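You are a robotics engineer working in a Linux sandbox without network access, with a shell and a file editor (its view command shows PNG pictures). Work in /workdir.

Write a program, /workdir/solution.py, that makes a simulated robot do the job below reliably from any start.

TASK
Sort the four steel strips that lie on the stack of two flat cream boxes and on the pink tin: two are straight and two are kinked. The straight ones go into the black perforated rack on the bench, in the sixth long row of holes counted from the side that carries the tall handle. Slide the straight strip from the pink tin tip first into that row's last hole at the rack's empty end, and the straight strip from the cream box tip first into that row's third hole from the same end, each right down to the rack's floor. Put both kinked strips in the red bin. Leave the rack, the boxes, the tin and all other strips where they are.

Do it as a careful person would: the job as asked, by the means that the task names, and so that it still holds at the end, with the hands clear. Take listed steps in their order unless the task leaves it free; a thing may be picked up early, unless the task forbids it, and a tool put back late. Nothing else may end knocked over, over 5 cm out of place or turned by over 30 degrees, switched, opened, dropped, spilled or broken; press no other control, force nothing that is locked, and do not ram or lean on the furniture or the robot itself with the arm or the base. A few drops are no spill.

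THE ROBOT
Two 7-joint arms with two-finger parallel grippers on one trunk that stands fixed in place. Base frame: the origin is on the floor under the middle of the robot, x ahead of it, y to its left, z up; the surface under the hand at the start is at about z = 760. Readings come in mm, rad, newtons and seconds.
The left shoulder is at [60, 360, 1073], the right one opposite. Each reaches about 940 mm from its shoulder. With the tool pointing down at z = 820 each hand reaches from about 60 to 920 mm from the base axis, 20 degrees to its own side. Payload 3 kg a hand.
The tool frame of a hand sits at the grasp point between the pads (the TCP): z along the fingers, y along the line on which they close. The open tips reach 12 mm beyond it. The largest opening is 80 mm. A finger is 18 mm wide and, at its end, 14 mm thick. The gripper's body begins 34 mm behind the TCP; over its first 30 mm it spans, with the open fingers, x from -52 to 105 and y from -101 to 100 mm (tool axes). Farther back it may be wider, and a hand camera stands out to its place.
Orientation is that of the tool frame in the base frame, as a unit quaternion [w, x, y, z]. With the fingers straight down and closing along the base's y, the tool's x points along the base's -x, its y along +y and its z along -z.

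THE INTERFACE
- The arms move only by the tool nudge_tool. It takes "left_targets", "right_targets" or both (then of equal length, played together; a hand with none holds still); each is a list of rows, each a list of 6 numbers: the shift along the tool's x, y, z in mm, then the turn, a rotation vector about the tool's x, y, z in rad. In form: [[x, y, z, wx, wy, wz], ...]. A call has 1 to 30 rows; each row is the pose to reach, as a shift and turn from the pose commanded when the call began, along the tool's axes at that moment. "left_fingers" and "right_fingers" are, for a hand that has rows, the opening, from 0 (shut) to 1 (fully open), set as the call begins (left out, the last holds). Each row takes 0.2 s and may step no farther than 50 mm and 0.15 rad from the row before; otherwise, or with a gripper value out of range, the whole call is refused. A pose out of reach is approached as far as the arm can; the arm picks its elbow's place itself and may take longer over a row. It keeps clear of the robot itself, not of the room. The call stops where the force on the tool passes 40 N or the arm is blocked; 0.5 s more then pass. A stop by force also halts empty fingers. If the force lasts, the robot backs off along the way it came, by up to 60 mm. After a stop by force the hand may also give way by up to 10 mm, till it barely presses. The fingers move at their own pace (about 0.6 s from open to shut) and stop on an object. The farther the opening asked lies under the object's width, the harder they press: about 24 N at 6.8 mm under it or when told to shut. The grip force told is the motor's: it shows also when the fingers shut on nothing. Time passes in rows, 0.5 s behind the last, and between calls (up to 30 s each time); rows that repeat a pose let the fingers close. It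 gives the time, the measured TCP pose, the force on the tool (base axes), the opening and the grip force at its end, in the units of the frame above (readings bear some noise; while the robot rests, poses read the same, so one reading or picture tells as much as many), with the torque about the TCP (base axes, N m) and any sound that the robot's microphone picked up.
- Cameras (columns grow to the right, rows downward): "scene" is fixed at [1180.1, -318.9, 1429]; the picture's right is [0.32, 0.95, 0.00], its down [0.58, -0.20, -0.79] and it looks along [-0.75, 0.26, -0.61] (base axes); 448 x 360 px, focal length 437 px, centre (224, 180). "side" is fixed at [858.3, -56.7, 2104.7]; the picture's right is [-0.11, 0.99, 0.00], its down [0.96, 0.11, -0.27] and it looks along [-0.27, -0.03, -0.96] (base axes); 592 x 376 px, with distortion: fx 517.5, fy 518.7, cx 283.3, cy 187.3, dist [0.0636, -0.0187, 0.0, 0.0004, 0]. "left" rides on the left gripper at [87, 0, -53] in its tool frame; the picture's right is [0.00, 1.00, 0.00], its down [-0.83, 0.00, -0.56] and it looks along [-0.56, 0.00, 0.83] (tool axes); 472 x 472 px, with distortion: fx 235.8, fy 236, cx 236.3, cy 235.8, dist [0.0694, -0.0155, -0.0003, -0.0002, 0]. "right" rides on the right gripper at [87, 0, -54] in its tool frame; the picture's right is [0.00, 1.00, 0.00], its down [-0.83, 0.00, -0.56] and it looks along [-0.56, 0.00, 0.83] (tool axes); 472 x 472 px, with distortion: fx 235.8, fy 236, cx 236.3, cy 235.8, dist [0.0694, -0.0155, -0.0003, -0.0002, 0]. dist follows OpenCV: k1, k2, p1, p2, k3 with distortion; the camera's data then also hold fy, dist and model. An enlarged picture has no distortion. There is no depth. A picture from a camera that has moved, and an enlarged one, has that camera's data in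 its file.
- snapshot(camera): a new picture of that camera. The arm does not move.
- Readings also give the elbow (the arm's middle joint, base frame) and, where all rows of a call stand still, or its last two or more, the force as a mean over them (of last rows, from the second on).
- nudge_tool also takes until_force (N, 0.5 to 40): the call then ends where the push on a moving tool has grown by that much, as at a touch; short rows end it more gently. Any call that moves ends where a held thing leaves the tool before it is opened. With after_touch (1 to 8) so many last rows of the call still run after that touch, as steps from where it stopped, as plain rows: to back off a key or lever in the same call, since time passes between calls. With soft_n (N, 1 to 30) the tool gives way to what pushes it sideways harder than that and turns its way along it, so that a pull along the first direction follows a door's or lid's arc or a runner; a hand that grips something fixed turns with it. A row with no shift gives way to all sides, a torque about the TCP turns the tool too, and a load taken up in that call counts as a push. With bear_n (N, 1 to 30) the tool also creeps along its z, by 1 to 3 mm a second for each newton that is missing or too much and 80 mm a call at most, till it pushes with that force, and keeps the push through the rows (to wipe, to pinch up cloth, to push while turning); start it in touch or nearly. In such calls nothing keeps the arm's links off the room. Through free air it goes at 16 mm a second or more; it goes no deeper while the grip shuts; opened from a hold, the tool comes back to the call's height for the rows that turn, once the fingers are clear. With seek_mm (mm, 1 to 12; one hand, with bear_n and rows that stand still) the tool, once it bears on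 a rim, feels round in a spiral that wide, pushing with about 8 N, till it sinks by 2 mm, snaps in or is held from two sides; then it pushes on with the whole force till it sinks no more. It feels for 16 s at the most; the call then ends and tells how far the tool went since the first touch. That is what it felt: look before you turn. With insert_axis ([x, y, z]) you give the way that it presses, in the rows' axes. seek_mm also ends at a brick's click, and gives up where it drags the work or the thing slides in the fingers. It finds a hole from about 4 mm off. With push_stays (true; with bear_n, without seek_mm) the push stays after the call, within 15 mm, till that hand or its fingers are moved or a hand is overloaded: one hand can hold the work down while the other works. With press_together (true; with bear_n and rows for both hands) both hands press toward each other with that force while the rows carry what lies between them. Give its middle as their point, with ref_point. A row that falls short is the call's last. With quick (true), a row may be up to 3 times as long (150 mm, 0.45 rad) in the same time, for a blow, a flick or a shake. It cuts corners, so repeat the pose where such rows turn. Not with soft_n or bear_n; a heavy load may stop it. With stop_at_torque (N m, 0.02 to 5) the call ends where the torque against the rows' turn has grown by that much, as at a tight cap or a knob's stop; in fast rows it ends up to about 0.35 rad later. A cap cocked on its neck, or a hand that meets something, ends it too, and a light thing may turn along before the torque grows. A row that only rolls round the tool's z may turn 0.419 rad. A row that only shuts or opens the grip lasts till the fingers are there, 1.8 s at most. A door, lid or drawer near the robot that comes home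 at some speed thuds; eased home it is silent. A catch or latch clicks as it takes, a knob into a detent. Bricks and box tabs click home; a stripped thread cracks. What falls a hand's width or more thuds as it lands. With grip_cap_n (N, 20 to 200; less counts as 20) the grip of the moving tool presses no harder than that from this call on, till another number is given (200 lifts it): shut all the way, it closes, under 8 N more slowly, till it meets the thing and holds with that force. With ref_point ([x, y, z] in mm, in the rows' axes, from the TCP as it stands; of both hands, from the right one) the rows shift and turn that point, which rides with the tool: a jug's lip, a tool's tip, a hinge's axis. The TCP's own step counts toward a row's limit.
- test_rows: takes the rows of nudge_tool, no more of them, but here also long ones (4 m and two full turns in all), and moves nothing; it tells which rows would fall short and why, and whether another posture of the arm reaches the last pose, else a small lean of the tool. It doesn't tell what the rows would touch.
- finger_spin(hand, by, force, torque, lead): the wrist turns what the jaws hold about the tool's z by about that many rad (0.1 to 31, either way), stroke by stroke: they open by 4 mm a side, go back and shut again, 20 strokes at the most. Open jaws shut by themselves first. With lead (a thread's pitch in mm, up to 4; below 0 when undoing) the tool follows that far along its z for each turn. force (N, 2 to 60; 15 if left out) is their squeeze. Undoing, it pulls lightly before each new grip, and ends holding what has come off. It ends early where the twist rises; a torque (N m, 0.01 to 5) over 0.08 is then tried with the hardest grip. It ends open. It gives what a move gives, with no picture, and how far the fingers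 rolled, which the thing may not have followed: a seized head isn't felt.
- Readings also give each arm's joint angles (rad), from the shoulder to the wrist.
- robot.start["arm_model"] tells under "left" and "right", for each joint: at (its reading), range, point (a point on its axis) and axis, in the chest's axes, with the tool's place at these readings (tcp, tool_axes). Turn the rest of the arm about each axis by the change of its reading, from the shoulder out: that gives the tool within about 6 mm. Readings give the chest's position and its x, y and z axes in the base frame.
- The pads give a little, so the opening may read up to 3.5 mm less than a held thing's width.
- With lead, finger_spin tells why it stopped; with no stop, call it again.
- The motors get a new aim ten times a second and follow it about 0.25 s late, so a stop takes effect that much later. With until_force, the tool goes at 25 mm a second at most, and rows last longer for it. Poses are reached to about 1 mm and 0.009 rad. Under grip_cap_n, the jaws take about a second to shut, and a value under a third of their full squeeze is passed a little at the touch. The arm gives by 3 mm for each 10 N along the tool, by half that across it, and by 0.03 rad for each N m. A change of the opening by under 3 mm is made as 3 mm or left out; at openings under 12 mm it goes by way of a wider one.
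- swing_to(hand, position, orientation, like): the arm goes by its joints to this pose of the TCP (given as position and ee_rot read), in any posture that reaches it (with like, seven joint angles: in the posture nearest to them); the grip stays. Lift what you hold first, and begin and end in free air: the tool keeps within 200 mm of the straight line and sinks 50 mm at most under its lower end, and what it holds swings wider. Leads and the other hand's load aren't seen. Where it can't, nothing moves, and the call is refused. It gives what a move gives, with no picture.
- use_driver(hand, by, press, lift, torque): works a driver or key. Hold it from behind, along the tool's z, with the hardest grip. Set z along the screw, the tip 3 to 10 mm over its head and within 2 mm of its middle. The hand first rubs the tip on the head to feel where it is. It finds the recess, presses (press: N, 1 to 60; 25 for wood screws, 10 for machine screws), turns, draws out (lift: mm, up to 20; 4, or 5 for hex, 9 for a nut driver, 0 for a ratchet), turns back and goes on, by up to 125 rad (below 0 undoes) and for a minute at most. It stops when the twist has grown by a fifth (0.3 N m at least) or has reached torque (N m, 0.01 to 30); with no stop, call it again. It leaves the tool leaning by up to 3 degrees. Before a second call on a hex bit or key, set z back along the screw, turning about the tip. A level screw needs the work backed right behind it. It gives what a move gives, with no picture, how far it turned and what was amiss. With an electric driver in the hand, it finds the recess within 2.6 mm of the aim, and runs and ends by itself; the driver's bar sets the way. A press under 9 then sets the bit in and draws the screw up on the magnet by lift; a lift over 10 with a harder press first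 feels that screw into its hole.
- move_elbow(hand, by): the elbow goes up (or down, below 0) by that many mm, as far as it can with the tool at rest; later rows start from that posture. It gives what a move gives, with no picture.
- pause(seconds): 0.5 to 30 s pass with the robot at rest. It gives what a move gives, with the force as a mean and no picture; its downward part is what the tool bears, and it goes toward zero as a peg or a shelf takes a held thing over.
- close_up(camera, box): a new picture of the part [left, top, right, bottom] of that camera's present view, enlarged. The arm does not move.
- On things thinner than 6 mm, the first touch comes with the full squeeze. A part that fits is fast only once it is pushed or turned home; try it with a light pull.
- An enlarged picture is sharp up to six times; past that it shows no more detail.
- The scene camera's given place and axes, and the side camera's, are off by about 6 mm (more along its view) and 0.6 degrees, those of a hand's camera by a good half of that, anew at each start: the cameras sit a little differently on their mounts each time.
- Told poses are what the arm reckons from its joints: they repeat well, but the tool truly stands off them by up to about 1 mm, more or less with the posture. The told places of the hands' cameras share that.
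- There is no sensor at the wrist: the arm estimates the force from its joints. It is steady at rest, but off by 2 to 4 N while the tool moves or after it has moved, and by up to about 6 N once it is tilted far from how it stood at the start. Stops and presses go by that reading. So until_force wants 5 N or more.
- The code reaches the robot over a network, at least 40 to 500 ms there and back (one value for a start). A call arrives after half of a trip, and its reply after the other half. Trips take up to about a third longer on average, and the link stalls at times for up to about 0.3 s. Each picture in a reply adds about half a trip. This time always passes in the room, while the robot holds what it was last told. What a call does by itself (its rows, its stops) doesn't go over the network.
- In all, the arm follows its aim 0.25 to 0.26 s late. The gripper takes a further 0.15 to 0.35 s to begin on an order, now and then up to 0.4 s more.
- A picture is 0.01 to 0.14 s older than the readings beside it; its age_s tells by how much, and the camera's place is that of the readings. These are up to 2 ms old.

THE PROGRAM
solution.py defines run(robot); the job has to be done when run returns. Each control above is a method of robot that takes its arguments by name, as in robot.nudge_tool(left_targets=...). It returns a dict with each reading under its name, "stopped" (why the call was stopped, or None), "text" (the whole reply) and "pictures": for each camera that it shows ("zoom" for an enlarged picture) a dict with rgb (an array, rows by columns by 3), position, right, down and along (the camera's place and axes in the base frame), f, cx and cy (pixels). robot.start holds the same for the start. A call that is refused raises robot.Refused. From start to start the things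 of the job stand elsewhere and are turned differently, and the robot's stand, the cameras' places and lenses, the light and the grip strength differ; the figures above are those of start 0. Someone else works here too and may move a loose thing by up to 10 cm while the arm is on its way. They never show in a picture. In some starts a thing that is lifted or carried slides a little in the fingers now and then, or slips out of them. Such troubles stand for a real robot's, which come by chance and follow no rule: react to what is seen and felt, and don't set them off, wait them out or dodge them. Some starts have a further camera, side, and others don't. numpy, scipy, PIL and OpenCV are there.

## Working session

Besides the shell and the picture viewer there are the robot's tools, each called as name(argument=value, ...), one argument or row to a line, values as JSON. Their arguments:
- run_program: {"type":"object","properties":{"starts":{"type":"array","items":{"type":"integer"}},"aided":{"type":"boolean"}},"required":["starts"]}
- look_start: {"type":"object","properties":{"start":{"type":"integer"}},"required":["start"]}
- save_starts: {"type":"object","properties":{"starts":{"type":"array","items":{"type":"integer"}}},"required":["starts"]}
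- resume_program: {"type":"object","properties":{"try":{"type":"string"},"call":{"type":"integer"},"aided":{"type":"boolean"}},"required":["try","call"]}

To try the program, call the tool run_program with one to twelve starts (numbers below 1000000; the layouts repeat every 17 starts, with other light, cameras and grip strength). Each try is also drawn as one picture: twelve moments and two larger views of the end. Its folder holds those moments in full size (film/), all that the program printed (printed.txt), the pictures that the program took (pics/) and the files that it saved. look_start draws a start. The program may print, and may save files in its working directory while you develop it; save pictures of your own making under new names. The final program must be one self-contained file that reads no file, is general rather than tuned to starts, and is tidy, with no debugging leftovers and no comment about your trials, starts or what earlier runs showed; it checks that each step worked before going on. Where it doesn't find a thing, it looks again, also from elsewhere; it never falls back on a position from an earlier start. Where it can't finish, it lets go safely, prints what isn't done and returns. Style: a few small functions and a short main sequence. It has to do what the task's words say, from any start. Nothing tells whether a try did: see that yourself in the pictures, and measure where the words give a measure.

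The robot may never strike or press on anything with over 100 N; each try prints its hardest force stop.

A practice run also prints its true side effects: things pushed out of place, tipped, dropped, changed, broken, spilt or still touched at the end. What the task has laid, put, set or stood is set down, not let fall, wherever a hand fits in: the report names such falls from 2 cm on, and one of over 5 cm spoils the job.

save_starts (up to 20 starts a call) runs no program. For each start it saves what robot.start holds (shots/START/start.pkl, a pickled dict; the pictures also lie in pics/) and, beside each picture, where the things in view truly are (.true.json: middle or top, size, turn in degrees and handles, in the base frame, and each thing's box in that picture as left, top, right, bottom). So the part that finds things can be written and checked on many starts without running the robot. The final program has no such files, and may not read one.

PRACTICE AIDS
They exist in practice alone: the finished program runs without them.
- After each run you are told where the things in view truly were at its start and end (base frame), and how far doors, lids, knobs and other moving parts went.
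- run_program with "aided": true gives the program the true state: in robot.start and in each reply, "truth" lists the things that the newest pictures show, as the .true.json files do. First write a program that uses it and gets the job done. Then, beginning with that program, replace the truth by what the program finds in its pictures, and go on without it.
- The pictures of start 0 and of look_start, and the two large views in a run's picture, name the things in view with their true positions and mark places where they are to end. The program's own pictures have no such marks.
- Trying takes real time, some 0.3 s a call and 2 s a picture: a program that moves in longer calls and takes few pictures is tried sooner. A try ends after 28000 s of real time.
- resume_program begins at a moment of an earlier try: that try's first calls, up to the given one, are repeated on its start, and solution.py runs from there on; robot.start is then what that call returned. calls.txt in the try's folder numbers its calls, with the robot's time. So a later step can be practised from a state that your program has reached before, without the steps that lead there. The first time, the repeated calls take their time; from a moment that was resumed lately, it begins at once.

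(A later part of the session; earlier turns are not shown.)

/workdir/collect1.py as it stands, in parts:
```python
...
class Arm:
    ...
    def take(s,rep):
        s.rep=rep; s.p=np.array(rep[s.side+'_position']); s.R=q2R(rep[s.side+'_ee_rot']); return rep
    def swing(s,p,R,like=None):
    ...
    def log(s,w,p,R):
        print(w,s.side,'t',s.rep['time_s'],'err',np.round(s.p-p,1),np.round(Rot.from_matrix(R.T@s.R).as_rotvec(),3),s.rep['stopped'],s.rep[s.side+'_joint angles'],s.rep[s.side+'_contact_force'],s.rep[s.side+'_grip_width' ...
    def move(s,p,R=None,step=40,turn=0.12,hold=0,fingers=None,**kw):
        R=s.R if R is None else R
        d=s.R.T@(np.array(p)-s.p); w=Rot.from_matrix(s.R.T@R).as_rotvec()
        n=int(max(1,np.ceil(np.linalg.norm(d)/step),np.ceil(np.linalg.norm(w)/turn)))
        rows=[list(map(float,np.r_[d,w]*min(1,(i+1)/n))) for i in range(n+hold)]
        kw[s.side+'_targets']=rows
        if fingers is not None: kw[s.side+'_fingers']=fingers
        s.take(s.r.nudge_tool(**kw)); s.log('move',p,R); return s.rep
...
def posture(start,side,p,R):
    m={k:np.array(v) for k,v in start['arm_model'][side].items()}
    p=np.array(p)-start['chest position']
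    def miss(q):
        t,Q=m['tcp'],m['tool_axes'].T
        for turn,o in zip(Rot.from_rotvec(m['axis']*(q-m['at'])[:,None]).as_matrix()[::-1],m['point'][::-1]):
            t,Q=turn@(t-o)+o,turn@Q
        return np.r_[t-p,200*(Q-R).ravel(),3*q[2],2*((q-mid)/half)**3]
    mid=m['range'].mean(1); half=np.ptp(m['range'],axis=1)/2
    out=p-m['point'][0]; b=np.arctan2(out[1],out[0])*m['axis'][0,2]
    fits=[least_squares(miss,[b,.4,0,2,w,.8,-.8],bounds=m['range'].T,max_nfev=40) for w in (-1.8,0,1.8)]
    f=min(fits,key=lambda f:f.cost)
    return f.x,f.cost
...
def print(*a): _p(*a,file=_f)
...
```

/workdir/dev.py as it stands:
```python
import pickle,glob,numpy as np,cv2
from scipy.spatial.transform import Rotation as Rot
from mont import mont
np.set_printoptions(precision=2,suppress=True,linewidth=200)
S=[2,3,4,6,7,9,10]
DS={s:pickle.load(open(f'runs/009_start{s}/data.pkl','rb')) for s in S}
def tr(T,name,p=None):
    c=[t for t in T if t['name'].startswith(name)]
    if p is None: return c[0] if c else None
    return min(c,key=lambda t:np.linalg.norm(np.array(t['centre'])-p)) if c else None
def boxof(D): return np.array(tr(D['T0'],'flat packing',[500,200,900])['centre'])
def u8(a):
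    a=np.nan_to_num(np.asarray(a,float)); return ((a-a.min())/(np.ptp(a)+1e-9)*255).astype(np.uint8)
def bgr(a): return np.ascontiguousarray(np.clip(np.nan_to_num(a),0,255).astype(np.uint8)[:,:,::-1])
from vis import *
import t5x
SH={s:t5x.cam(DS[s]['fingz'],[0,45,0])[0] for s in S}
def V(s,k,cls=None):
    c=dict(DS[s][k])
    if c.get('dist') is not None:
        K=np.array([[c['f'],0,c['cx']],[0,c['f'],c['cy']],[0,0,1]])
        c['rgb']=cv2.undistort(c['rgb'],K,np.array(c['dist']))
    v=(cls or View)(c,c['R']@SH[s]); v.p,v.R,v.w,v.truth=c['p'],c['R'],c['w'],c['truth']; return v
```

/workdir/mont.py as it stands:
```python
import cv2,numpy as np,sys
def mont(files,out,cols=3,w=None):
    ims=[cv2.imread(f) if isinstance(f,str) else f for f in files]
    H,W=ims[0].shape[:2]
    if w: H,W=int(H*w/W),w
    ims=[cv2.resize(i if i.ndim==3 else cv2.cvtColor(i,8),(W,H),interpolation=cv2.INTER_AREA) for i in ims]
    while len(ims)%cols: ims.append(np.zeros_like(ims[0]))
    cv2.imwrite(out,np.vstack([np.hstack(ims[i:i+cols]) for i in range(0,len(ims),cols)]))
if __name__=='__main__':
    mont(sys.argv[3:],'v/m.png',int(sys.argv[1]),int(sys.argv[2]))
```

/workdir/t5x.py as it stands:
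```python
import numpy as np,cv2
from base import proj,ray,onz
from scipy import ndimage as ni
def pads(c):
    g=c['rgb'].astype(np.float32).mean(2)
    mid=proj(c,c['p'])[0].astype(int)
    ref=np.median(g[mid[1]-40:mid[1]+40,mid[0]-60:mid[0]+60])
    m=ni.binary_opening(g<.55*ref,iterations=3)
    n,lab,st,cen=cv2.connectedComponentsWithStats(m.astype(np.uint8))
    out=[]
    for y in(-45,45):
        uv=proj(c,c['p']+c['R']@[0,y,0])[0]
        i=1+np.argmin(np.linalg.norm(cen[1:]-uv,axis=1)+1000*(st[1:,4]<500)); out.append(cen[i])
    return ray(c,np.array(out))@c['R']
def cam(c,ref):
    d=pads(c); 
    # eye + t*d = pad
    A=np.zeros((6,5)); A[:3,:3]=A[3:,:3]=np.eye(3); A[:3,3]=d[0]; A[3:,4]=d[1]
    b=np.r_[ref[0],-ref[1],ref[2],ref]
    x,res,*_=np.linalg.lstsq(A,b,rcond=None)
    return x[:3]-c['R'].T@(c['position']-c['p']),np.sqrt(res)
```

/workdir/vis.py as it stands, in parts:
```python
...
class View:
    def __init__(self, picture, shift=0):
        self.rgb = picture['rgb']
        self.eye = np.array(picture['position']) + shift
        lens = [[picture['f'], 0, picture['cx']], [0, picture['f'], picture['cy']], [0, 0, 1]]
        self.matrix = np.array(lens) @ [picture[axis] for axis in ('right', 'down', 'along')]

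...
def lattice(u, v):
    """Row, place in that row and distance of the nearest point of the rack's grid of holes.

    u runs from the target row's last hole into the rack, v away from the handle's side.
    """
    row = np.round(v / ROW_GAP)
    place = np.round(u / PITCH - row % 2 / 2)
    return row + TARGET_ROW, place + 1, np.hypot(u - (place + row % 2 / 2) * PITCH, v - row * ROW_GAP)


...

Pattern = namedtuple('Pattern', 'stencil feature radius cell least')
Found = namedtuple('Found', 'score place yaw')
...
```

View /workdir/v/m.png

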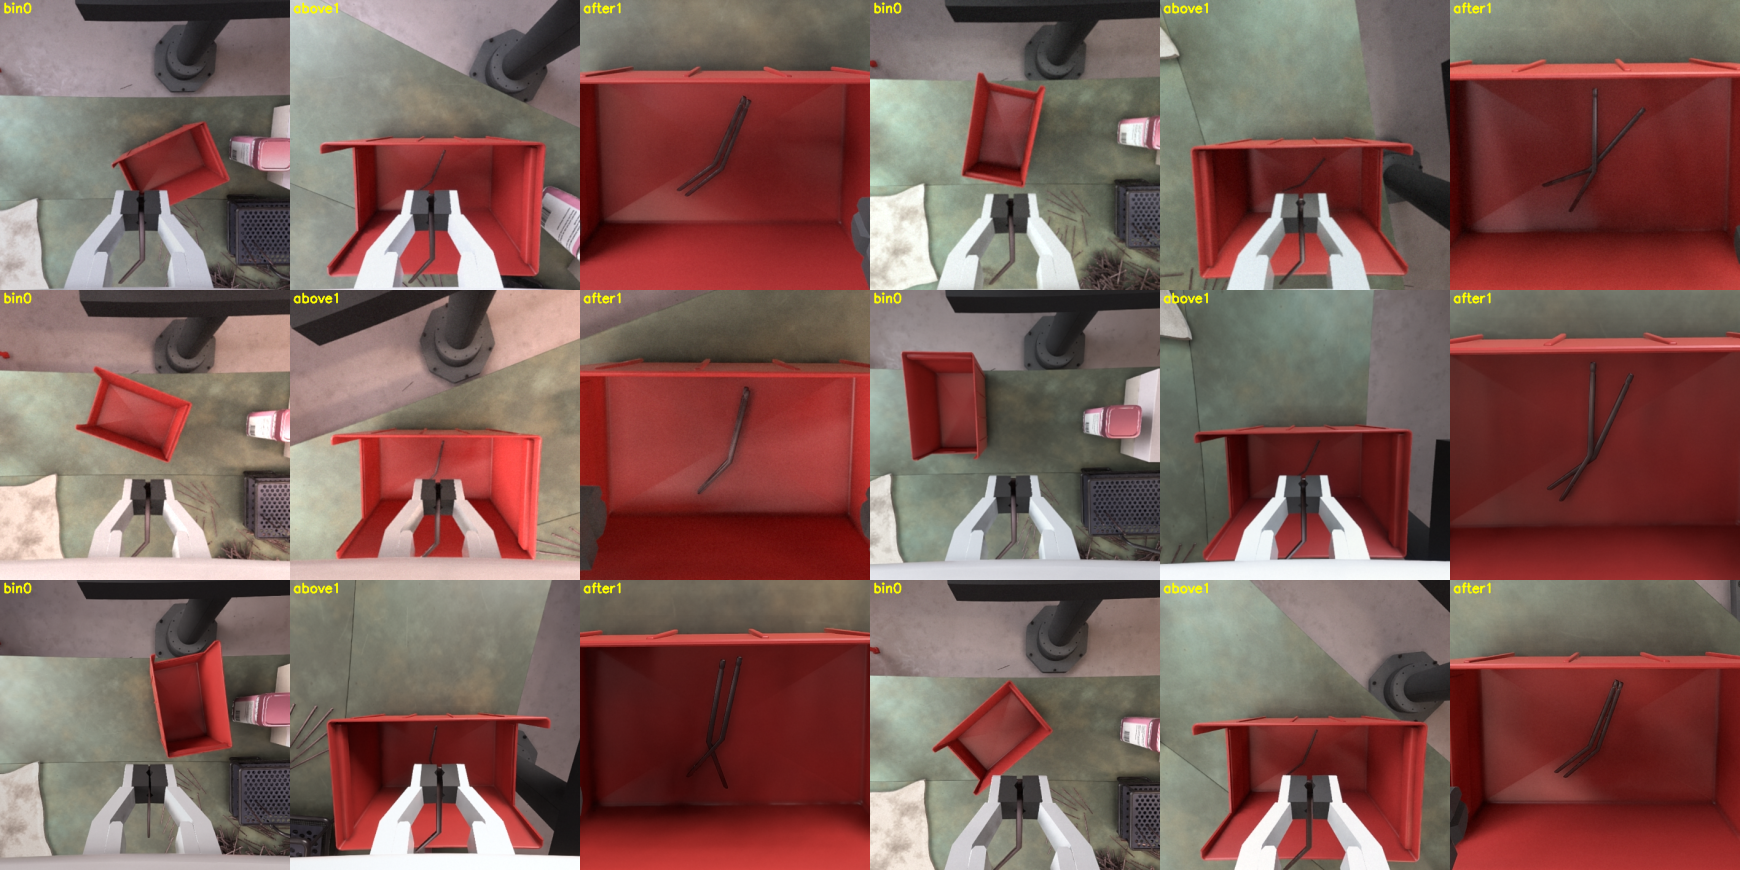

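```bash
cd /workdir && cat > main.py <<'E'
"""Sorts four steel strips: the straight ones into the rack, the kinked ones into the red bin.

The right arm does the work, guided by its own camera. Lengths are in mm, angles in degrees.
"""
from collections import namedtuple

import cv2
import numpy as np
from scipy import ndimage
from scipy.optimize import least_squares
from scipy.spatial.transform import Rotation

# Sizes of the things, and heights of their surfaces.
BENCH = 760
BOX_SIZE, BOX_TOP = (220, 300), BENCH + 96
TIN_SIZE, TIN_TOP = (80, 80), BENCH + 116
PLATE, RACK_DEPTH = BENCH + 70, 40
ROWS, ROW_GAP, PITCH, HOLE_RADIUS, TARGET_ROW = 13, 11.45, 13.15, 4.65, 6
BIN_CORNERS = np.array([(i * x, j * y, BENCH + z) for x, y, z in ((74, 117, 124), (66, 105, 0))
                        for i in (-1, 1) for j in (-1, 1)])
LENGTH, NECK = 104.5, 7

PAD = np.array([0.9, 45, 1.3])  # middle of a wide open finger pad, in the tool frame
LOOKOUTS = [(430, 130), (520, -60), (450, 320), (540, -300), (420, -450), (640, -380)]
UP = np.array([0, 0, 1.0])


class Failed(Exception):
    """A step did not work out."""


# ---------------------------------------------------------------- geometry

def unit(vector):
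    return np.asarray(vector, float) / np.linalg.norm(vector)


def heading(yaw):
    return np.array([np.cos(np.radians(yaw)), np.sin(np.radians(yaw)), 0])


def turn(axis, angle):
    return Rotation.from_rotvec(np.radians(angle) * axis).as_matrix()


def facing(yaw, lean, camera_ahead=False):
    """Tool axes with the fingers down, leaning toward yaw."""
    side = 1 if camera_ahead else -1
    return turn(UP, yaw) @ turn(heading(90), -lean) @ np.diag([side, -side, -1])


def square(centre, half):
    return np.array([centre + half * np.array([i, j, 0]) for i in (-1, 1) for j in (-1, 1)])


class View:
    """A picture together with the camera that took it."""

    def __init__(self, picture, shift=0):
        self.rgb = picture['rgb']
        self.eye = np.array(picture['position']) + shift
        lens = [[picture['f'], 0, picture['cx']], [0, picture['f'], picture['cy']], [0, 0, 1]]
        self.matrix = np.array(lens) @ [picture[axis] for axis in ('right', 'down', 'along')]

    def pixels(self, points):
        seen = (points - self.eye) @ self.matrix.T
        return seen[..., :2] / np.maximum(seen[..., 2:], 1)

    def ray(self, pixel):
        return unit(np.linalg.solve(self.matrix, [*pixel, 1]))

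    def at_height(self, ray, height):
        return self.eye + ray * (height - self.eye[2]) / ray[2]

    def patch(self, origin, down, rows, right, columns):
        """The picture redrawn on a plane, at the given distances along two of its axes."""
        grid = origin + np.outer(rows, down)[:, None] + np.outer(columns, right)
        blank = np.median(self.rgb[::8, ::8], (0, 1)).tolist()
        return cv2.remap(self.rgb, self.pixels(grid).astype(np.float32), None, cv2.INTER_LINEAR, borderValue=blank)


# ---------------------------------------------------------------- the arm

class Arm:
    def __init__(self, robot, side):
        self.robot, self.side, self.camera_error = robot, side, np.zeros(3)
        self.read(robot.start)
        self.camera = View(robot.start['pictures'][side])  # kept in the tool frame
        self.camera.eye = self.to_tool(self.camera.eye)
        self.camera.matrix = self.camera.matrix @ self.axes

    def read(self, reply):
        self.position = np.array(reply[self.side + '_position'])
        self.axes = Rotation.from_quat(np.roll(reply[self.side + '_ee_rot'], -1)).as_matrix()
        self.opening = reply[self.side + '_grip_width']
        return not reply.get('stopped')

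    def to_base(self, points):
        return self.position + points @ self.axes.T

    def to_tool(self, points):
        return (points - self.position) @ self.axes

    def posture(self, position, axes):
        """Joint angles that reach a pose with the elbow up and far from the limits."""
        model = {key: np.array(value) for key, value in self.robot.start['arm_model'][self.side].items()}
        goal = position - self.robot.start['chest position']
        middle, play = model['range'].mean(1), np.ptp(model['range'], axis=1) / 2

        def miss(angles):
            tcp, tool = model['tcp'], model['tool_axes'].T
            turns = Rotation.from_rotvec(model['axis'] * (angles - model['at'])[:, None]).as_matrix()
            for joint, point in zip(turns[::-1], model['point'][::-1]):
                tcp, tool = joint @ (tcp - point) + point, joint @ tool
            return np.r_[tcp - goal, 200 * (tool - axes).ravel(), 3 * angles[2], 2 * ((angles - middle) / play) ** 3]

        x, y, _ = goal - model['point'][0]
        seeds = [[np.arctan2(y, x) * model['axis'][0, 2], 0.4, 0, 2, wrist, 0.8, -0.8] for wrist in (-1.8, 0, 1.8)]
        fits = [least_squares(miss, seed, bounds=model['range'].T, max_nfev=40) for seed in seeds]
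        return min(fits, key=lambda fit: fit.cost).x

    def swing(self, position, axes):
        """Goes to a pose through free air."""
        quaternion = np.roll(Rotation.from_matrix(axes).as_quat(), 1)
        return self.read(self.robot.swing_to(hand=self.side, position=position.tolist(), orientation=quaternion.tolist(),
                                             like=self.posture(position, axes).tolist()))

    def move(self, position, axes=None, step=25, rest=0, fingers=None, **options):
        """Goes to a pose in a straight line; False if it was stopped on the way."""
        shift = self.to_tool(position)
        twist = Rotation.from_matrix(self.axes.T @ (self.axes if axes is None else axes)).as_rotvec()
        count = int(min(1 + max(np.linalg.norm(shift) / step, np.linalg.norm(twist) / 0.12), 30 - rest))
        shares = np.minimum(np.arange(1, count + rest + 1) / count, 1)
        options[self.side + '_targets'] = np.outer(shares, np.r_[shift, twist]).tolist()
        if fingers is not None:
            options[self.side + '_fingers'] = fingers
        return self.read(self.robot.nudge_tool(**options))

    def set_fingers(self, opening):
        self.move(self.position, rest=6, fingers=opening, grip_cap_n=20)

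    def look(self, points=None, margin=12):
        """A new picture, enlarged round the given points."""
        size = len(self.camera.rgb)
        middle, half = np.full(2, size / 2), size / 2
        if points is not None:
            pixels = self.camera.pixels(self.to_tool(points) - self.camera_error)
            half = min(half, np.ptp(pixels, axis=0).max() / 2 + margin)
            middle = np.clip((pixels.min(0) + pixels.max(0)) / 2, half, size - half)
        reply = self.robot.close_up(camera=self.side, box=np.r_[middle - half, middle + half].tolist())
        return View(reply['pictures']['zoom'], self.axes @ self.camera_error)


# ---------------------------------------------------------------- finding level things

def shade(rgb):
    return np.log(rgb.astype(np.float32) + 12)


def lightness(rgb):
    return shade(rgb).min(2)


def pinkness(rgb):
    red, green, blue = cv2.split(rgb.astype(np.float32))
    return np.clip(np.minimum(red - green, 2 * blue - 0.7 * red) / 60, 0, 1)


def thinness(rgb):
    return np.tanh(np.linalg.norm(shade(rgb) - shade(cv2.medianBlur(rgb, 19)), axis=2) / 0.3)


def edginess(rgb):
    slopes = np.gradient(cv2.GaussianBlur(shade(rgb), (0, 0), 0.7), axis=(0, 1))
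    return np.tanh(np.linalg.norm(np.dstack(slopes), axis=2) / 0.1)


def roundness(rgb):
    """High where the colour differs from that of a whole ring round it, as in a hole."""
    image = cv2.GaussianBlur(shade(rgb), (0, 0), 1.5)
    ring = (np.roll(image, np.round(8.6 * heading(yaw)[:2]).astype(int), (0, 1)) for yaw in range(0, 360, 15))
    contrast = np.min([np.linalg.norm(side - image, axis=2) for side in ring], 0)
    return np.clip(ndimage.grey_opening(contrast, 3) / 0.04 - 0.5, 0, 1)


def rectangle(length, width):
    def stencil(u, v):
        out = np.maximum(abs(u) - length / 2, abs(v) - width / 2)
        return (out < 0) & (out > -25), (out > 0) & (out < 15)
    return stencil


def wire(*corners):
    def stencil(u, v):
        spot, gaps = np.dstack([u, v]), []
        for a, b in zip(np.array(corners), np.array(corners[1:])):
            share = np.clip((spot - a) @ (b - a) / ((b - a) @ (b - a)), 0, 1)
            gaps.append(np.linalg.norm(spot - a - share[..., None] * (b - a), axis=2))
        gap = np.min(gaps, 0)
        return gap < 1.8, (gap > 3) & (gap < 6)
    return stencil


def lattice(u, v):
    """Row, number in that row and distance of the nearest point of the rack's grid of holes.

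    u runs from the target row's last hole into the rack, v away from the side with the handle.
    """
    row = np.round(v / ROW_GAP)
    number = np.round(u / PITCH - row % 2 / 2)
    return row + TARGET_ROW, number + 1, np.hypot(u - (number + row % 2 / 2) * PITCH, v - row * ROW_GAP)


def rack_end(u, v):
    row, number, gap = lattice(u, v)
    points = (gap < 1.6) & (row >= 0) & (row <= ROWS + 1) & (number >= 0) & (number <= 5)
    holes = points & (row >= 1) & (row <= ROWS) & (number >= 1)
    return holes, points & ~holes


def hole_rims(u, v):
    row, number, gap = lattice(u, v)
    near = (abs(row - TARGET_ROW) <= 3) & (number >= 1) & (number <= 4)
    return near & (abs(gap - HOLE_RADIUS) < 0.4), near & (gap > HOLE_RADIUS + 0.6)


# A stencil tells where the feature should be high and where low; least is the lowest difference that counts.
Pattern = namedtuple('Pattern', 'stencil feature radius cell least')
Spot = namedtuple('Spot', 'place yaw score pattern', defaults=(0, 0, None))
BOX = Pattern(rectangle(*BOX_SIZE), lightness, 210, 3, 0.6)
TIN = Pattern(rectangle(*TIN_SIZE), pinkness, 80, 2, 0.35)
STRAIGHT = [Pattern(wire((-51, 0), (51, 0)), thinness, 60, 0.75, 0.35)]
KINKED = [Pattern(wire((-51, 0), (18, 0), (50, side)), thinness, 63, 0.75, 0.35) for side in (-20, 20)]
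RACK_END = Pattern(rack_end, roundness, 114, 0.75, 0.45)
HOLE_RIMS = Pattern(hole_rims, edginess, 66, 0.3, 0.2)


def best(spots):
    return max(filter(None, spots), key=lambda spot: spot.score, default=None)


def match(view, pattern, near, reach, turns):
    """Where a pattern fits best, within reach of a spot and turned from it by one of turns; or None."""
    size = round(pattern.radius / pattern.cell)
    slack = np.round(np.broadcast_to(reach, 2) / pattern.cell)
    rows, columns = (np.arange(-size - more, size + more + 1) * pattern.cell for more in slack)
    axes = np.array([heading(near.yaw), heading(near.yaw + 90)])
    image = pattern.feature(view.patch(near.place, axes[0], rows, axes[1], columns))
    high, low = pattern.stencil(*np.mgrid[-size:size + 1, -size:size + 1] * pattern.cell)
    weights = (high / high.sum() - low / low.sum()).astype(np.float32)
    spots = []
    for angle in turns:
        turned = cv2.warpAffine(weights, cv2.getRotationMatrix2D((size, size), float(angle), 1), weights.shape)
        _, score, _, index = cv2.minMaxLoc(cv2.matchTemplate(image, turned, cv2.TM_CCORR))
        spots.append(Spot(near.place + (index[::-1] - slack) * pattern.cell @ axes, near.yaw + angle, score, pattern))
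    return best(spot for spot in spots if spot.score > pattern.least)


def search(arm, name, finder, toward=LOOKOUTS[0]):
    """Looks from one place over the bench after another till the finder finds its thing."""
    for x, y in sorted(LOOKOUTS, key=lambda spot: np.hypot(*np.subtract(spot, toward[:2]))):
        arm.swing(np.array([x, y, BENCH + 420.0]), facing(0, -15))
        found = finder()
        if found:
            return found
    raise Failed(f'{name} is not to be seen')


def find_below(arm, pattern, height, turns):
    return match(arm.look(), pattern, Spot(np.array([arm.position[0] + 150, arm.position[1], height])), 300, turns)


def find_bin(view):
    """Fits the bin's outline to the red in the picture; its yaw is that of its short side."""
    red, green, blue = cv2.split(cv2.blur(view.rgb, (3, 3)).astype(np.float32))
    _, labels, stats, _ = cv2.connectedComponentsWithStats(np.uint8(red > 0.95 * (green + blue) + 10))
    pixels = np.argwhere((labels > 0) & (stats[labels, cv2.CC_STAT_AREA] > 2000))[:, ::-1]
    if not len(pixels):
        return None
    ways = np.array([heading(yaw)[:2] for yaw in range(0, 360, 10)]).T
    extent = (pixels @ ways).max(0)

    def miss(pose):
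        return (view.pixels(BIN_CORNERS @ turn(UP, pose[2]).T + [*pose[:2], 0]) @ ways).max(0) - extent

    x, y, _ = view.at_height(view.ray(pixels.mean(0)), BENCH + 90)
    fits = [least_squares(miss, [x, y, yaw], loss='soft_l1') for yaw in range(0, 180, 30)]
    fit = min(fits, key=lambda fit: fit.cost)
    return Spot(np.array([*fit.x[:2], BENCH]), (fit.x[2] + 45) % 180 - 45, np.median(abs(fit.fun))) if np.median(abs(fit.fun)) < 5 else None


def calibrate(arm, box):
    """Finds where the camera really sits from how it sees the open pads against the box."""
    arm.swing(box.place + [50, 0, 60], facing(0, 43, camera_ahead=True))
    pads = np.array([PAD, PAD * [1, -1, 1]])
    view = arm.look(arm.to_base(pads), margin=60)
    grey, expected = view.rgb.mean(2), view.pixels(arm.to_base(pads))
    column, row = expected.mean(0).astype(int)
    dark = ndimage.binary_opening(grey < 0.55 * np.median(grey[row - 40:row + 40, column - 60:column + 60]), iterations=3)
    _, _, stats, middles = cv2.connectedComponentsWithStats(np.uint8(dark))
    middles = middles[1:][stats[1:, cv2.CC_STAT_AREA] > 1500]
    rays = [view.ray(middle) @ arm.axes for pixel in expected for middle in middles if np.hypot(*(middle - pixel)) < 80]
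    if len(rays) != 2:
        raise Failed('the finger pads are not to be seen')
    across = [np.eye(3) - np.outer(ray, ray) for ray in rays]
    arm.camera_error = np.linalg.solve(sum(across), across[0] @ pads[0] + across[1] @ pads[1]) - arm.camera.eye


# ---------------------------------------------------------------- measuring strips

def along_strip(view, start, end, steps, offsets):
    """The picture redrawn along a line, and the direction across it."""
    across = unit(np.cross(end - start, view.eye - start))
    return cv2.GaussianBlur(shade(view.patch(start, unit(end - start), steps, across, offsets)), (0, 0), 1), across


def jumps(view, start, end, width):
    """Distances along a strip, and how sharply the colour changes at each."""
    steps = np.arange(-20, 150, 0.25)
    image, _ = along_strip(view, start, end, steps, np.linspace(-0.2, 0.2, 7) * width)
    return steps, np.linalg.norm(np.gradient(image, axis=0), axis=2).mean(1)


def trace(view, start, end, width, shaft, slack=(2, 0.1)):
    """Follows a strip that runs roughly from start toward end: where it starts and where it is last seen; or None."""
    steps, offsets = np.arange(*shaft, 0.25), np.arange(-30, 30.1, 0.25)
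    image, across = along_strip(view, start, end, steps, offsets)
    rough, edge = (np.tanh(np.linalg.norm(slope, axis=2) / 0.08) for slope in np.gradient(image, axis=(0, 1)))
    edge, half = ndimage.maximum_filter1d(edge, 3), round(2 * width)
    fit = np.minimum(np.roll(edge, half, 1), np.roll(edge, -half, 1)) - ndimage.uniform_filter1d(rough, 2 * half - 1)
    lines = np.mgrid[-slack[0]:slack[0]:0.25, -slack[1]:slack[1]:0.0025].reshape(2, -1).T
    columns = np.round((lines[:, :1] + lines[:, 1:] * steps - offsets[0]) / 0.25).astype(int)
    scores = fit[np.arange(len(steps)), columns].mean(1)
    trace.score = scores.max()
    if scores.max() < 0.35:
        return None
    offset, slope = lines[scores.argmax()]
    start, way = start + offset * across, unit(unit(end - start) + slope * across)
    steps, jump = jumps(view, start, start + way, width)
    grain = np.median(jump[(steps > shaft[0]) & (steps < shaft[1])])
    first = np.argmax((steps > shaft[1]) & (jump > 0.04 + 3 * grain))
    return np.array([start, start + way * steps[first + jump[first:first + 4].argmax()]]) if first else None


def held_strip(arm, grip):
    """Head and tip of the strip in the jaws, in the tool frame, given where they were last known to be."""
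    width = np.clip(arm.opening + 0.4, 1.8, 3.7)
    view = arm.look(arm.to_base(grip), margin=35)
    seen = trace(view, *arm.to_base(grip), width, (22, 80))
    if seen is None:
        raise Failed('the strip is not in the hand')
    steps, jump = jumps(view, *seen, width)
    jump = np.where((steps > -8) & (steps < 8), jump, 0)
    head = seen[0] + unit(seen[1] - seen[0]) * (steps[jump.argmax()] if jump.max() > 0.15 else 0)
    ray = unit(seen[1] - view.eye)
    nearest = view.eye + ray * (ray @ (head - view.eye))
    tip = nearest + ray * np.sqrt(max(LENGTH ** 2 - np.sum((head - nearest) ** 2), 0))
    return arm.to_tool(np.array([head, tip]))


def head_first(view, strip):
    """Centres a lying straight strip between its ends, and turns its yaw away from the end with the neck."""
    way = heading(strip.yaw)
    steps, jump = jumps(view, strip.place - way * LENGTH / 2, strip.place, 4)
    shifts = np.arange(-6, 6, 0.25)
    blurred = ndimage.gaussian_filter1d(jump, 3)
    shift = shifts[np.argmax(np.interp(shifts, steps, blurred) * np.interp(shifts + LENGTH, steps, blurred))]
    near, far = (jump[abs(steps - shift - neck) < 2.5].mean() for neck in (NECK, LENGTH - NECK))
    head_first.info = (shift, near, far)
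    return strip._replace(place=strip.place + way * shift, yaw=strip.yaw + (180 if far > near else 0))


# ---------------------------------------------------------------- the steps

def find_strip(arm, support, shapes):
    """A strip of one of the shapes that lies on the box or on the tin."""
    size, height = (BOX_SIZE, BOX_TOP) if support is BOX else (TIN_SIZE, TIN_TOP)
    top = find_below(arm, support, height + 1.5, range(-90, 90, 3))
    if not top:
        return None
    view = arm.look(square(top.place, max(size) / 2 + 25))
    return best(match(view, shape, top, np.array(size) / 2 - 5, range(0, 360, 2)) for shape in shapes)


def pick(arm, strip, shapes, lean, head):
    """Takes a strip by its overhanging head, which comes to lie at the given point of the tool frame."""
    def pose():
        axes = facing(strip.yaw, lean, camera_ahead=lean > 0)
        return strip.place - heading(strip.yaw) * LENGTH / 2 - axes @ head, axes

    if shapes is STRAIGHT and heading(strip.yaw)[0] < 0:
        strip = strip._replace(yaw=strip.yaw + 180)
    position, axes = pose()
    arm.swing(position + [20, 0, 100], axes)
    arm.move(position + UP * (30 if lean > 0 else 45), axes, rest=2, fingers=1)
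    view = arm.look(strip.place + np.outer([-70, 70], heading(strip.yaw)))
    turns = np.r_[-6:6.1:0.5, 174:186.1:0.5]
    strip = best(match(view, shape, strip, 20, turns) for shape in STRAIGHT + KINKED)
    if not strip or strip.pattern not in shapes:
        raise Failed('the strip is not where it was')
    if shapes is STRAIGHT:
        strip = head_first(view, strip)
    if heading(strip.yaw)[0] < 0:
        raise Failed("the strip's head is out of reach")
    position, axes = pose()
    arm.move(position + UP * 20, axes, rest=2, fingers=0.25)
    arm.move(position, axes, step=5, until_force=8)
    arm.set_fingers(0)
    arm.move(position + UP * 30, step=10)
    arm.move(position + [20, 0, 150], step=20)
    if arm.opening < 0.3:
        raise Failed('the fingers closed on nothing')
    return np.array([head, head + heading(strip.yaw) @ axes * LENGTH])


def find_rack(arm, rack):
    """Counts the rows and holes again from over the rack's empty end."""
    yaw = rack.yaw - 64
    arm.swing(rack.place + UP * 190 - heading(yaw) * 10, facing(yaw, 20))
    view = arm.look(square(rack.place + heading(rack.yaw) * 25, 95))
    return best(match(view, RACK_END, Spot(np.r_[rack.place[:2], PLATE + up], rack.yaw), 50, range(-5, 6)) for up in (-3, 0, 3))


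def hole_at(rack, number):
    return rack.place + heading(rack.yaw) * PITCH * (number - 1)


def upright(rack, grip, tip, tilt=0):
    """The pose that holds the strip with its tip at a point, its head tilted toward the rack's end."""
    axes = facing(rack.yaw - 64, 47)
    off = np.cross(axes @ unit(grip[1] - grip[0]), -UP)
    axes = turn(heading(rack.yaw - 90), tilt) @ Rotation.from_rotvec(off).as_matrix() @ axes
    return tip - axes @ grip[1], axes


def aim(arm, rack, grip, number):
    """Hovers with the tip over a hole till new measurements of strip and rack agree with that."""
    for _ in range(4):
        arm.move(*upright(rack, grip, hole_at(rack, number) + UP * 12), step=15, rest=1)
        grip = held_strip(arm, grip)
        view = arm.look(square(hole_at(rack, 2), 28))
        rack = best(match(view, HOLE_RIMS, Spot(np.r_[rack.place[:2], PLATE + up], rack.yaw), 5.5, (-1, 0, 1))
                    for up in np.arange(-4, 4.1, 0.5))
        if not rack:
            raise Failed('the holes are not to be seen')
        if np.linalg.norm(arm.to_base(grip[1]) - hole_at(rack, number) - UP * 12) < 2:
            break
    return rack, grip


def enter(arm, rack, grip, number):
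    """Lowers the tip into a hole, and tells whether the strip is seen to go into that very one."""
    hole = hole_at(rack, number)
    arm.move(*upright(rack, grip, hole + UP * 4), step=4, until_force=6)
    if not arm.move(*upright(rack, grip, hole - UP * 10), step=1.5, until_force=6):
        return False
    view = arm.look(arm.to_base(grip))
    seen = trace(view, *arm.to_base(grip), np.clip(arm.opening + 0.4, 1.8, 3.7), (22, 80))
    rim = hole - heading(rack.yaw - 64) * HOLE_RADIUS
    enter.info = None if seen is None else view.at_height(seen[1] - view.eye, hole[2]) - rim
    return seen is not None and np.linalg.norm(view.at_height(seen[1] - view.eye, hole[2]) - rim) < PITCH / 2


def sink(arm, rack, grip, number, tilt):
    """Slides the strip on down to the floor, feeling for the hole in the lower plate; tells whether it got there."""
    floor = hole_at(rack, number) - UP * RACK_DEPTH
    for aside in [np.zeros(3)] + [2 * heading(yaw) for yaw in range(0, 360, 90)]:
        if aside.any():
            arm.move(arm.position + UP * 5, step=3)
            arm.move(*upright(rack, grip, np.r_[floor[:2], arm.to_base(grip[1])[2]] + aside), step=2)
        if arm.move(*upright(rack, grip, floor + aside + UP * 5), step=1.5, until_force=6):
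            foot = floor + aside + heading(rack.yaw) * np.radians(tilt) * RACK_DEPTH * 0.65
            if tilt:
                arm.move(*upright(rack, grip, foot + UP * 4, tilt), step=2)
            arm.move(*upright(rack, grip, foot - UP * 6, tilt), step=1, until_force=6)
            return True
    return False


def put_in_rack(arm, grip, rack, number, tilt):
    rack = find_rack(arm, rack)
    if not rack:
        raise Failed('the rack is not where it was')
    arm.swing(*upright(rack, grip, hole_at(rack, number) + UP * 85))
    for _ in range(4):
        rack, grip = aim(arm, rack, grip, number)
        if enter(arm, rack, grip, number) and sink(arm, rack, grip, number, tilt):
            break
        arm.move(arm.position + UP * (PLATE + 12 - arm.to_base(grip[1])[2]), step=6)
    else:
        raise Failed('the strip does not go into its hole')
    arm.set_fingers(0.3)
    arm.move(arm.to_base(np.array([0, 0, -60])), step=15)
    hole = hole_at(rack, number)
    view = arm.look(np.array([hole, hole + UP * 75]), margin=25)
    stands = any(trace(view, hole, hole + UP, width, (6, 45), (5, 0.28)) is not None for width in (3.7, 2.5))
    arm.move(arm.position + UP * 90)
    if not stands:
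        print('The strip is not seen to stand in its hole')


def put_in_bin(arm):
    def pose(height):
        return tray.place - heading(tray.yaw) * 38 + UP * height, facing(tray.yaw, -28)

    tray = search(arm, 'the bin', lambda: find_bin(arm.look()), toward=(540, -300))
    for _ in range(4):
        arm.swing(*pose(230))
        before, tray = tray, find_bin(arm.look())
        if not tray:
            raise Failed('the bin is not where it was')
        tray = tray._replace(yaw=before.yaw + (tray.yaw - before.yaw + 90) % 180 - 90)
        if np.linalg.norm(tray.place - before.place) < 10 and abs(tray.yaw - before.yaw) < 5:
            break
    arm.move(*pose(190))
    if arm.move(*pose(75), step=15):
        arm.move(*pose(45), step=4, until_force=7)
    arm.set_fingers(0.25)
    arm.move(*pose(225), step=20, fingers=1)
    arm.look(square(tray.place, 90))


def run(robot):
    left, arm = Arm(robot, 'left'), Arm(robot, 'right')
    left.move(np.array([400, 560, BENCH + 440]), step=40)
    box = search(arm, 'the box', lambda: find_below(arm, BOX, BOX_TOP, range(-90, 90, 3)))
    calibrate(arm, box)
    rack = search(arm, 'the rack', lambda: find_below(arm, RACK_END, PLATE, range(0, 360, 2)))
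    for support, number, tilt, depth in ((TIN, 1, 5, 3.5), (BOX, 3, 0, 1)):
        strip = search(arm, 'the straight strip', lambda: find_strip(arm, support, STRAIGHT))
        grip = pick(arm, strip, STRAIGHT, 43, np.array([-5, 0, depth]))
        put_in_rack(arm, grip, rack, number, tilt)
    for _ in range(2):
        strip = search(arm, 'a kinked strip', lambda: find_strip(arm, BOX, KINKED))
        pick(arm, strip, KINKED, -8, np.array([7, 0, 8]))
        put_in_bin(arm)
E
cat > tail.py <<'E'


# ======== development recorder
import pickle as _pk, functools as _ft, traceback as _tb, time as _tm
np.set_printoptions(precision=1, suppress=True, linewidth=250)
_L = []
def _log(*a): _L.append(' '.join(str(x).replace('\n', '') for x in a))
def _fmt(r):
    if isinstance(r, Spot): return f'Spot({r.place} yaw {r.yaw:.1f} score {r.score:.2f})'
    if isinstance(r, tuple): return '(' + ', '.join(map(_fmt, r)) + ')'
    if isinstance(r, (float, np.floating)): return f'{r:.3f}'
    return str(r)
def _wrap(name):
    f = globals().get(name)
    if f is None: return
    @_ft.wraps(f)
    def g(*a, **k):
        try: r = f(*a, **k)
        except Exception as e:
            _log('  !!', name, repr(e)[:200]); raise
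        _log('  >>', name, _fmt(r), *[f'{n}={_fmt(getattr(g, n))}' for n in ('score', 'info') if hasattr(g, n)]); return r
    globals()[name] = g
for _n in 'find_below find_bin trace held_strip head_first find_strip pick find_rack aim enter sink put_in_rack put_in_bin find_fallen look_closely lay_on_edge release_in_bin stands_in'.split(): _wrap(_n)
_cal = calibrate
def calibrate(arm, *a):
    r = _cal(arm, *a); _log('  >> camera_error', arm.camera_error); return r
class _Rec:
    def __init__(s, robot): s.r = robot; s.start = robot.start; s.Refused = robot.Refused; s.calls = []
    def __getattr__(s, n):
        def f(**k):
            try: r = getattr(s.r, n)(**k)
            except s.Refused as e:
                s.calls.append((n, k, str(e))); _log(len(s.calls), n, 'REFUSED', str(e)[:200], k.get('position')); raise
            s.calls.append((n, k, r))
            if 'right_position' in r: _log(len(s.calls), n, 't', r['time_s'], r['right_position'], 'F', r['right_contact_force'], 'w', r['right_grip_width'], r['right_gripper_force'], ('STOP ' + r['stopped'][:110]) if r.get('stopped') else '', ' '.join(l for l in r['text'].split('\n') if 'ound' in l or 'hear' in l)[:120])
            else: _log(len(s.calls), n)
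            return r
        return f
_run = run
def run(robot):
    rec = _Rec(robot)
    try: _run(rec)
    except Exception:
        _log(_tb.format_exc()); print(_tb.format_exc()[-400:])
    open('log.txt', 'w').write('\n'.join(_L) + '\n')
    _pk.dump((dict(robot.start), rec.calls), open('rec.pkl', 'wb'))
E
cat > t10.py <<'E'
import dev,sys
from dev import *
import main as M
class A:
    def __init__(s,st,k):
        c=DS[st][k]; s.v=V(st,k,M.View); s.v.eye+=c['R']@[.9,0,1.3]; s.position,s.axes,s.opening=c['p'],c['R'],c['w']
    to_base=M.Arm.to_base; to_tool=M.Arm.to_tool
    def look(s,*a,**k): return s.v
a43=np.radians(43)
for s in S:
    b=boxof(DS[s])
    for k in 'lift48','hov48','lift46','hov46':
        h=np.array([-5,0,3.5 if '48' in k else 1]); g=np.array([h,h+104.5*np.array([np.cos(a43),0,np.sin(a43)])])
        a=A(s,k); r=M.held_strip(a,g); t=tr(a.v.truth,'steel',a.to_base(g.mean(0)))
        print(k,'%.2f'%M.trace.score,np.round(r-g,1).ravel(),None if t is None else np.round(a.to_base(r.mean(0))-t['centre'],1),end=' | ')
    print()
for s in S:
    b=boxof(DS[s])
    for k,c in ('pre48',[7,-240,45.5]),('pre46',[-76,15,25.5]):
        v=A(s,k).v; f=M.match(v,M.STRAIGHT[0],M.Spot(b+c),20,np.r_[-6:6:.5]); f=M.head_first(v,f)
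        print(k,(f.place-b-c)[:2],f.yaw,np.round(M.head_first.info,3).tolist(),end=' | ')
    for k in 'bin0','above0','above1':
        f=M.find_bin(A(s,k).v); t=tr(DS[s]['T0'],'red'); print(k,f and ((f.place-t['centre'])[:2].round(1).tolist(),'%.1f %.1f'%((f.yaw-t['yaw']+90)%180-90,f.score)),end=' | ')
    for k,o in ('out48',[257,-259,-2]),('out46',[256,-233,-2]),('out48',[256,-233,-2]):
        r=M.trace(A(s,k).v,b+o,b+o+M.UP,3.7,(6,45),(5,.28)); print(k,'%.2f'%M.trace.score,None if r is None else round(r[1,2]),end=' | ')
    print()
E
python3 t10.py
```

```text
lift48 0.83 [-0.2 -0.2 -0.2  1.  -0.5 -1.4] [-0.3 -0.3  1.3] | hov48 0.76 [ 0.  -0.5 -0.   1.1 -1.  -1.2] [-1.  -1.4 -0.1] | lift46 0.88 [-0.9 -0.8 -0.9  0.7  0.3 -2.6] [0.  0.2 0.5] | hov46 0.74 [-0.9 -1.5 -0.9  1.4 -0.9 -3.4] [-0.4 -1.3 -0.1] | 
lift48 0.76 [ 0.5  0.2  0.5  1.7 -0.2 -0.8] [ 0.4 -0.1  0.3] | hov48 0.69 [ 0.9  0.2  0.9  3.2 -1.  -1.7] [ 0.6 -0.4 -0.1] | lift46 0.84 [-0.4 -0.2 -0.3  0.8 -0.5 -1.7] [-0.  -0.2  0.1] | hov46 0.70 [ 0.4 -0.7  0.3  1.3  0.1 -0.7] [-0.1 -0.1  0.2] | 
lift48 0.78 [0.4 0.3 0.3 0.1 1.3 0.6] [-0.2 -0.5  0.8] | hov48 0.69 [ 0.6  1.7  0.5  1.3  1.2 -0.3] [-1.4  0.9  0.1] | lift46 0.83 [-0.4 -1.  -0.3  0.4  1.1 -1.2] [-0.1 -0.5  0.3] | hov46 0.66 [-0.2  1.  -0.2 -1.7  0.8  1.5] [-1.7  0.4 -0. ] | 
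lift48 0.82 [-0.4 -0.5 -0.3  0.1  0.8 -0.9] [-0.3  0.3 -1. ] | hov48 0.81 [-0.  -1.5  0.   0.7 -1.  -0.8] [ 0.3 -0.2  0. ] | lift46 0.90 [-0.9 -0.  -0.9 -1.4  1.  -0.3] [-0.2 -0.9  0.4] | hov46 0.79 [-0.2 -0.7 -0.2 -1.4 -1.3  1.1] [ 0.3 -1.1 -0.2] | 
lift48 0.83 [-0.9 -0.5 -0.9 -0.2 -0.7 -1.6] [-0.7  1.4  0.5] | hov48 0.75 [-1.3 -0.5 -1.2  0.1 -2.  -2.7] [-0.4 -0.2  1.1] | lift46 0.91 [-1.8  0.  -1.7 -1.1 -1.3 -2.5] [-1.2  1.3  1.3] | hov46 0.72 [-1.8 -1.5 -1.7 -1.8 -1.8 -1.7] [-0.3 -1.1  0.9] | 
lift48 0.84 [-0.7 -0.8 -0.7 -0.1  0.3 -1.4] [-0.3  0.4  0.4] | hov48 0.83 [-0.6 -0.7 -0.5  0.7 -1.3 -1.9] [-1.5 -1.5 -0.6] | lift46 0.90 [-1.1 -1.5 -1.  -0.2  0.5 -2. ] [-0.7  0.5 -0.2] | hov46 0.80 [-0.9 -0.7 -0.8  1.  -0.8 -3. ] [-1.6 -0.7 -0.7] | 
lift48 0.83 [-0.7 -0.2 -0.7 -0.7 -0.5 -0.7] [-0.8  0.4  0.7] | hov48 0.75 [-0.2  0.  -0.2 -0.2 -1.3 -0.1] [ 0.3 -1.   0.3] | lift46 0.87 [-1.5 -0.5 -1.4 -0.6 -0.8 -2.3] [-0.8  0.7 -0.1] | hov46 0.73 [-1.1 -1.3 -1.  -0.2 -0.8 -2. ] [-0.1 -1.   0.4] | 
pre48 [0.5  0.75] 0.0 [-0.25, 0.07, 0.008] | pre46 [0.25 0.75] 0.0 [0.25, 0.049, 0.007] | bin0 ([-2.9, -0.8], '-1.0 2.6') | above0 ([1.1, -0.0], '-0.3 1.0') | above1 ([1.1, -0.1], '-0.1 0.9') | out48 0.80 893 | out46 0.87 893 | out48 0.11 None | 
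pre48 [1. 0.] 0.0 [0.25, 0.08, 0.009] | pre46 [0.5  0.75] 0.0 [0.5, 0.066, 0.01] | bin0 ([-2.2, -0.4], '0.9 1.8') | above0 ([-0.9, -0.7], '0.7 2.0') | above1 ([-1.1, -0.8], '0.8 2.3') | out48 0.72 892 | out46 0.83 892 | out48 0.12 None | 
pre48 [-0.25  0.  ] 0.0 [0.5, 0.076, 0.011] | pre46 [-0.75  0.  ] 0.0 [0.0, 0.068, 0.008] | bin0 ([0.5, 1.4], '-0.4 1.4') | above0 ([0.3, 0.1], '-0.3 1.3') | above1 ([0.5, 0.3], '-0.4 1.1') | out48 0.73 890 | out46 0.27 None | out48 0.05 None | 
pre48 [-0.25 -0.75] 0.0 [-0.25, 0.082, 0.008] | pre46 [-0.75  0.  ] 0.0 [-0.75, 0.047, 0.006] | bin0 ([2.6, -0.9], '0.1 1.9') | above0 ([1.0, 0.3], '-0.3 0.9') | above1 ([0.9, 0.5], '-0.1 0.8') | out48 0.82 893 | out46 0.77 881 | out48 0.07 None | 
pre48 [-0.25  1.5 ] 0.0 [-0.25, 0.055, 0.008] | pre46 [-1.25  1.5 ] 1.0 [0.25, 0.05, 0.005] | bin0 ([1.9, -1.0], '0.2 1.2') | above0 ([1.6, 1.7], '0.8 1.0') | above1 ([1.5, 1.6], '0.8 1.1') | out48 0.74 889 | out46 0.87 894 | out48 0.05 None | 
pre48 [0.25 0.  ] 0.0 [0.25, 0.057, 0.009] | pre46 [-0.75  0.75] 1.0 [0.0, 0.051, 0.008] | bin0 ([-3.5, -0.8], '0.2 1.3') | above0 ([-0.5, -1.0], '0.5 1.4') | above1 ([-0.5, 0.7], '0.4 1.5') | out48 0.85 892 | out46 0.81 889 | out48 0.07 None | 
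pre48 [0. 0.] 0.0 [0.0, 0.076, 0.009] | pre46 [-0.5  0. ] 0.0 [0.25, 0.061, 0.007] | bin0 ([-0.4, 0.6], '0.4 1.8') | above0 ([-0.4, 0.1], '0.2 1.1') | above1 ([-0.5, 0.9], '0.3 1.7') | out48 0.85 892 | out46 0.86 893 | out48 0.04 None | 
```

```bash
cd /workdir && sed -i 's/for width in (3.7, 2.5))/for width in (3.7, 2.8, 2))/' main.py && cat main.py tail.py > solution.py && python3 -c "import solution"
```

```text
(no output)
```

run_program(
  starts=[1001],
)

```text
start 1001: the program ran to its end; ended at 218 s after 108 calls; force stops 0; side effects: none; picture: runs/010_start1001/film.png
truly, at the start (base frame, mm): steel strip middle [517.0, -60.0, 877.0], turned 0.0 degrees; rack hole 48 in row 6 top [767.0, -79.0, 790.0], turned -88.0 degrees; steel strip middle [434.0, 195.0, 857.0], turned 0.0 degrees; rack hole 46 in row 6 top [766.0, -53.0, 790.0], turned -88.0 degrees; kinked reject strip middle [434.0, 45.0, 857.0], turned 0.0 degrees; red reject bin middle [466.0, -331.0, 822.0], turned 130.0 degrees; kinked reject strip middle [434.0, 115.0, 857.0], turned 0.0 degrees; flat packing box middle [510.0, 180.0, 832.0], turned -90.0 degrees; perforated coating rack middle [746.0, 234.0, 1189.0], turned -88.0 degrees; lid middle [520.0, -50.0, 867.0], turned -90.0 degrees; flat packing box middle [510.0, 180.0, 784.0], turned -90.0 degrees; tea tin middle [520.0, -50.0, 816.0], turned -90.0 degrees; steel strip middle [767.0, 380.0, 841.0], turned 32.0 degrees; steel strip middle [790.0, 361.0, 841.0], turned 152.0 degrees; steel strip middle [785.0, 371.0, 841.0], turned 92.0 degrees; steel strip middle [772.0, 391.0, 841.0], turned 92.0 degrees
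truly, at the end (base frame, mm): steel strip middle [767.0, -85.0, 841.0], turned 84.0 degrees; rack hole 48 in row 6 top [767.0, -79.0, 790.0], turned -88.0 degrees; steel strip middle [762.0, -55.0, 841.0], turned 28.0 degrees; rack hole 46 in row 6 top [766.0, -53.0, 790.0], turned -88.0 degrees; kinked reject strip middle [470.0, -324.0, 765.0], turned 124.0 degrees; red reject bin middle [466.0, -331.0, 822.0], turned 130.0 degrees; kinked reject strip middle [473.0, -331.0, 765.0], turned 113.0 degrees; lid middle [520.0, -50.0, 867.0], turned -90.0 degrees; steel strip middle [736.0, -254.0, 761.0], turned 57.0 degrees; tea tin middle [520.0, -50.0, 816.0], turned -90.0 degrees; steel strip middle [759.0, -251.0, 761.0], turned 64.0 degrees; steel strip middle [745.0, -216.0, 761.0], turned 49.0 degrees; steel strip middle [750.0, -188.0, 761.0], turned 36.0 degrees; steel strip middle [792.0, -246.0, 761.0], turned 70.0 degrees; steel strip middle [846.0, -294.0, 761.0], turned -8.0 degrees
```

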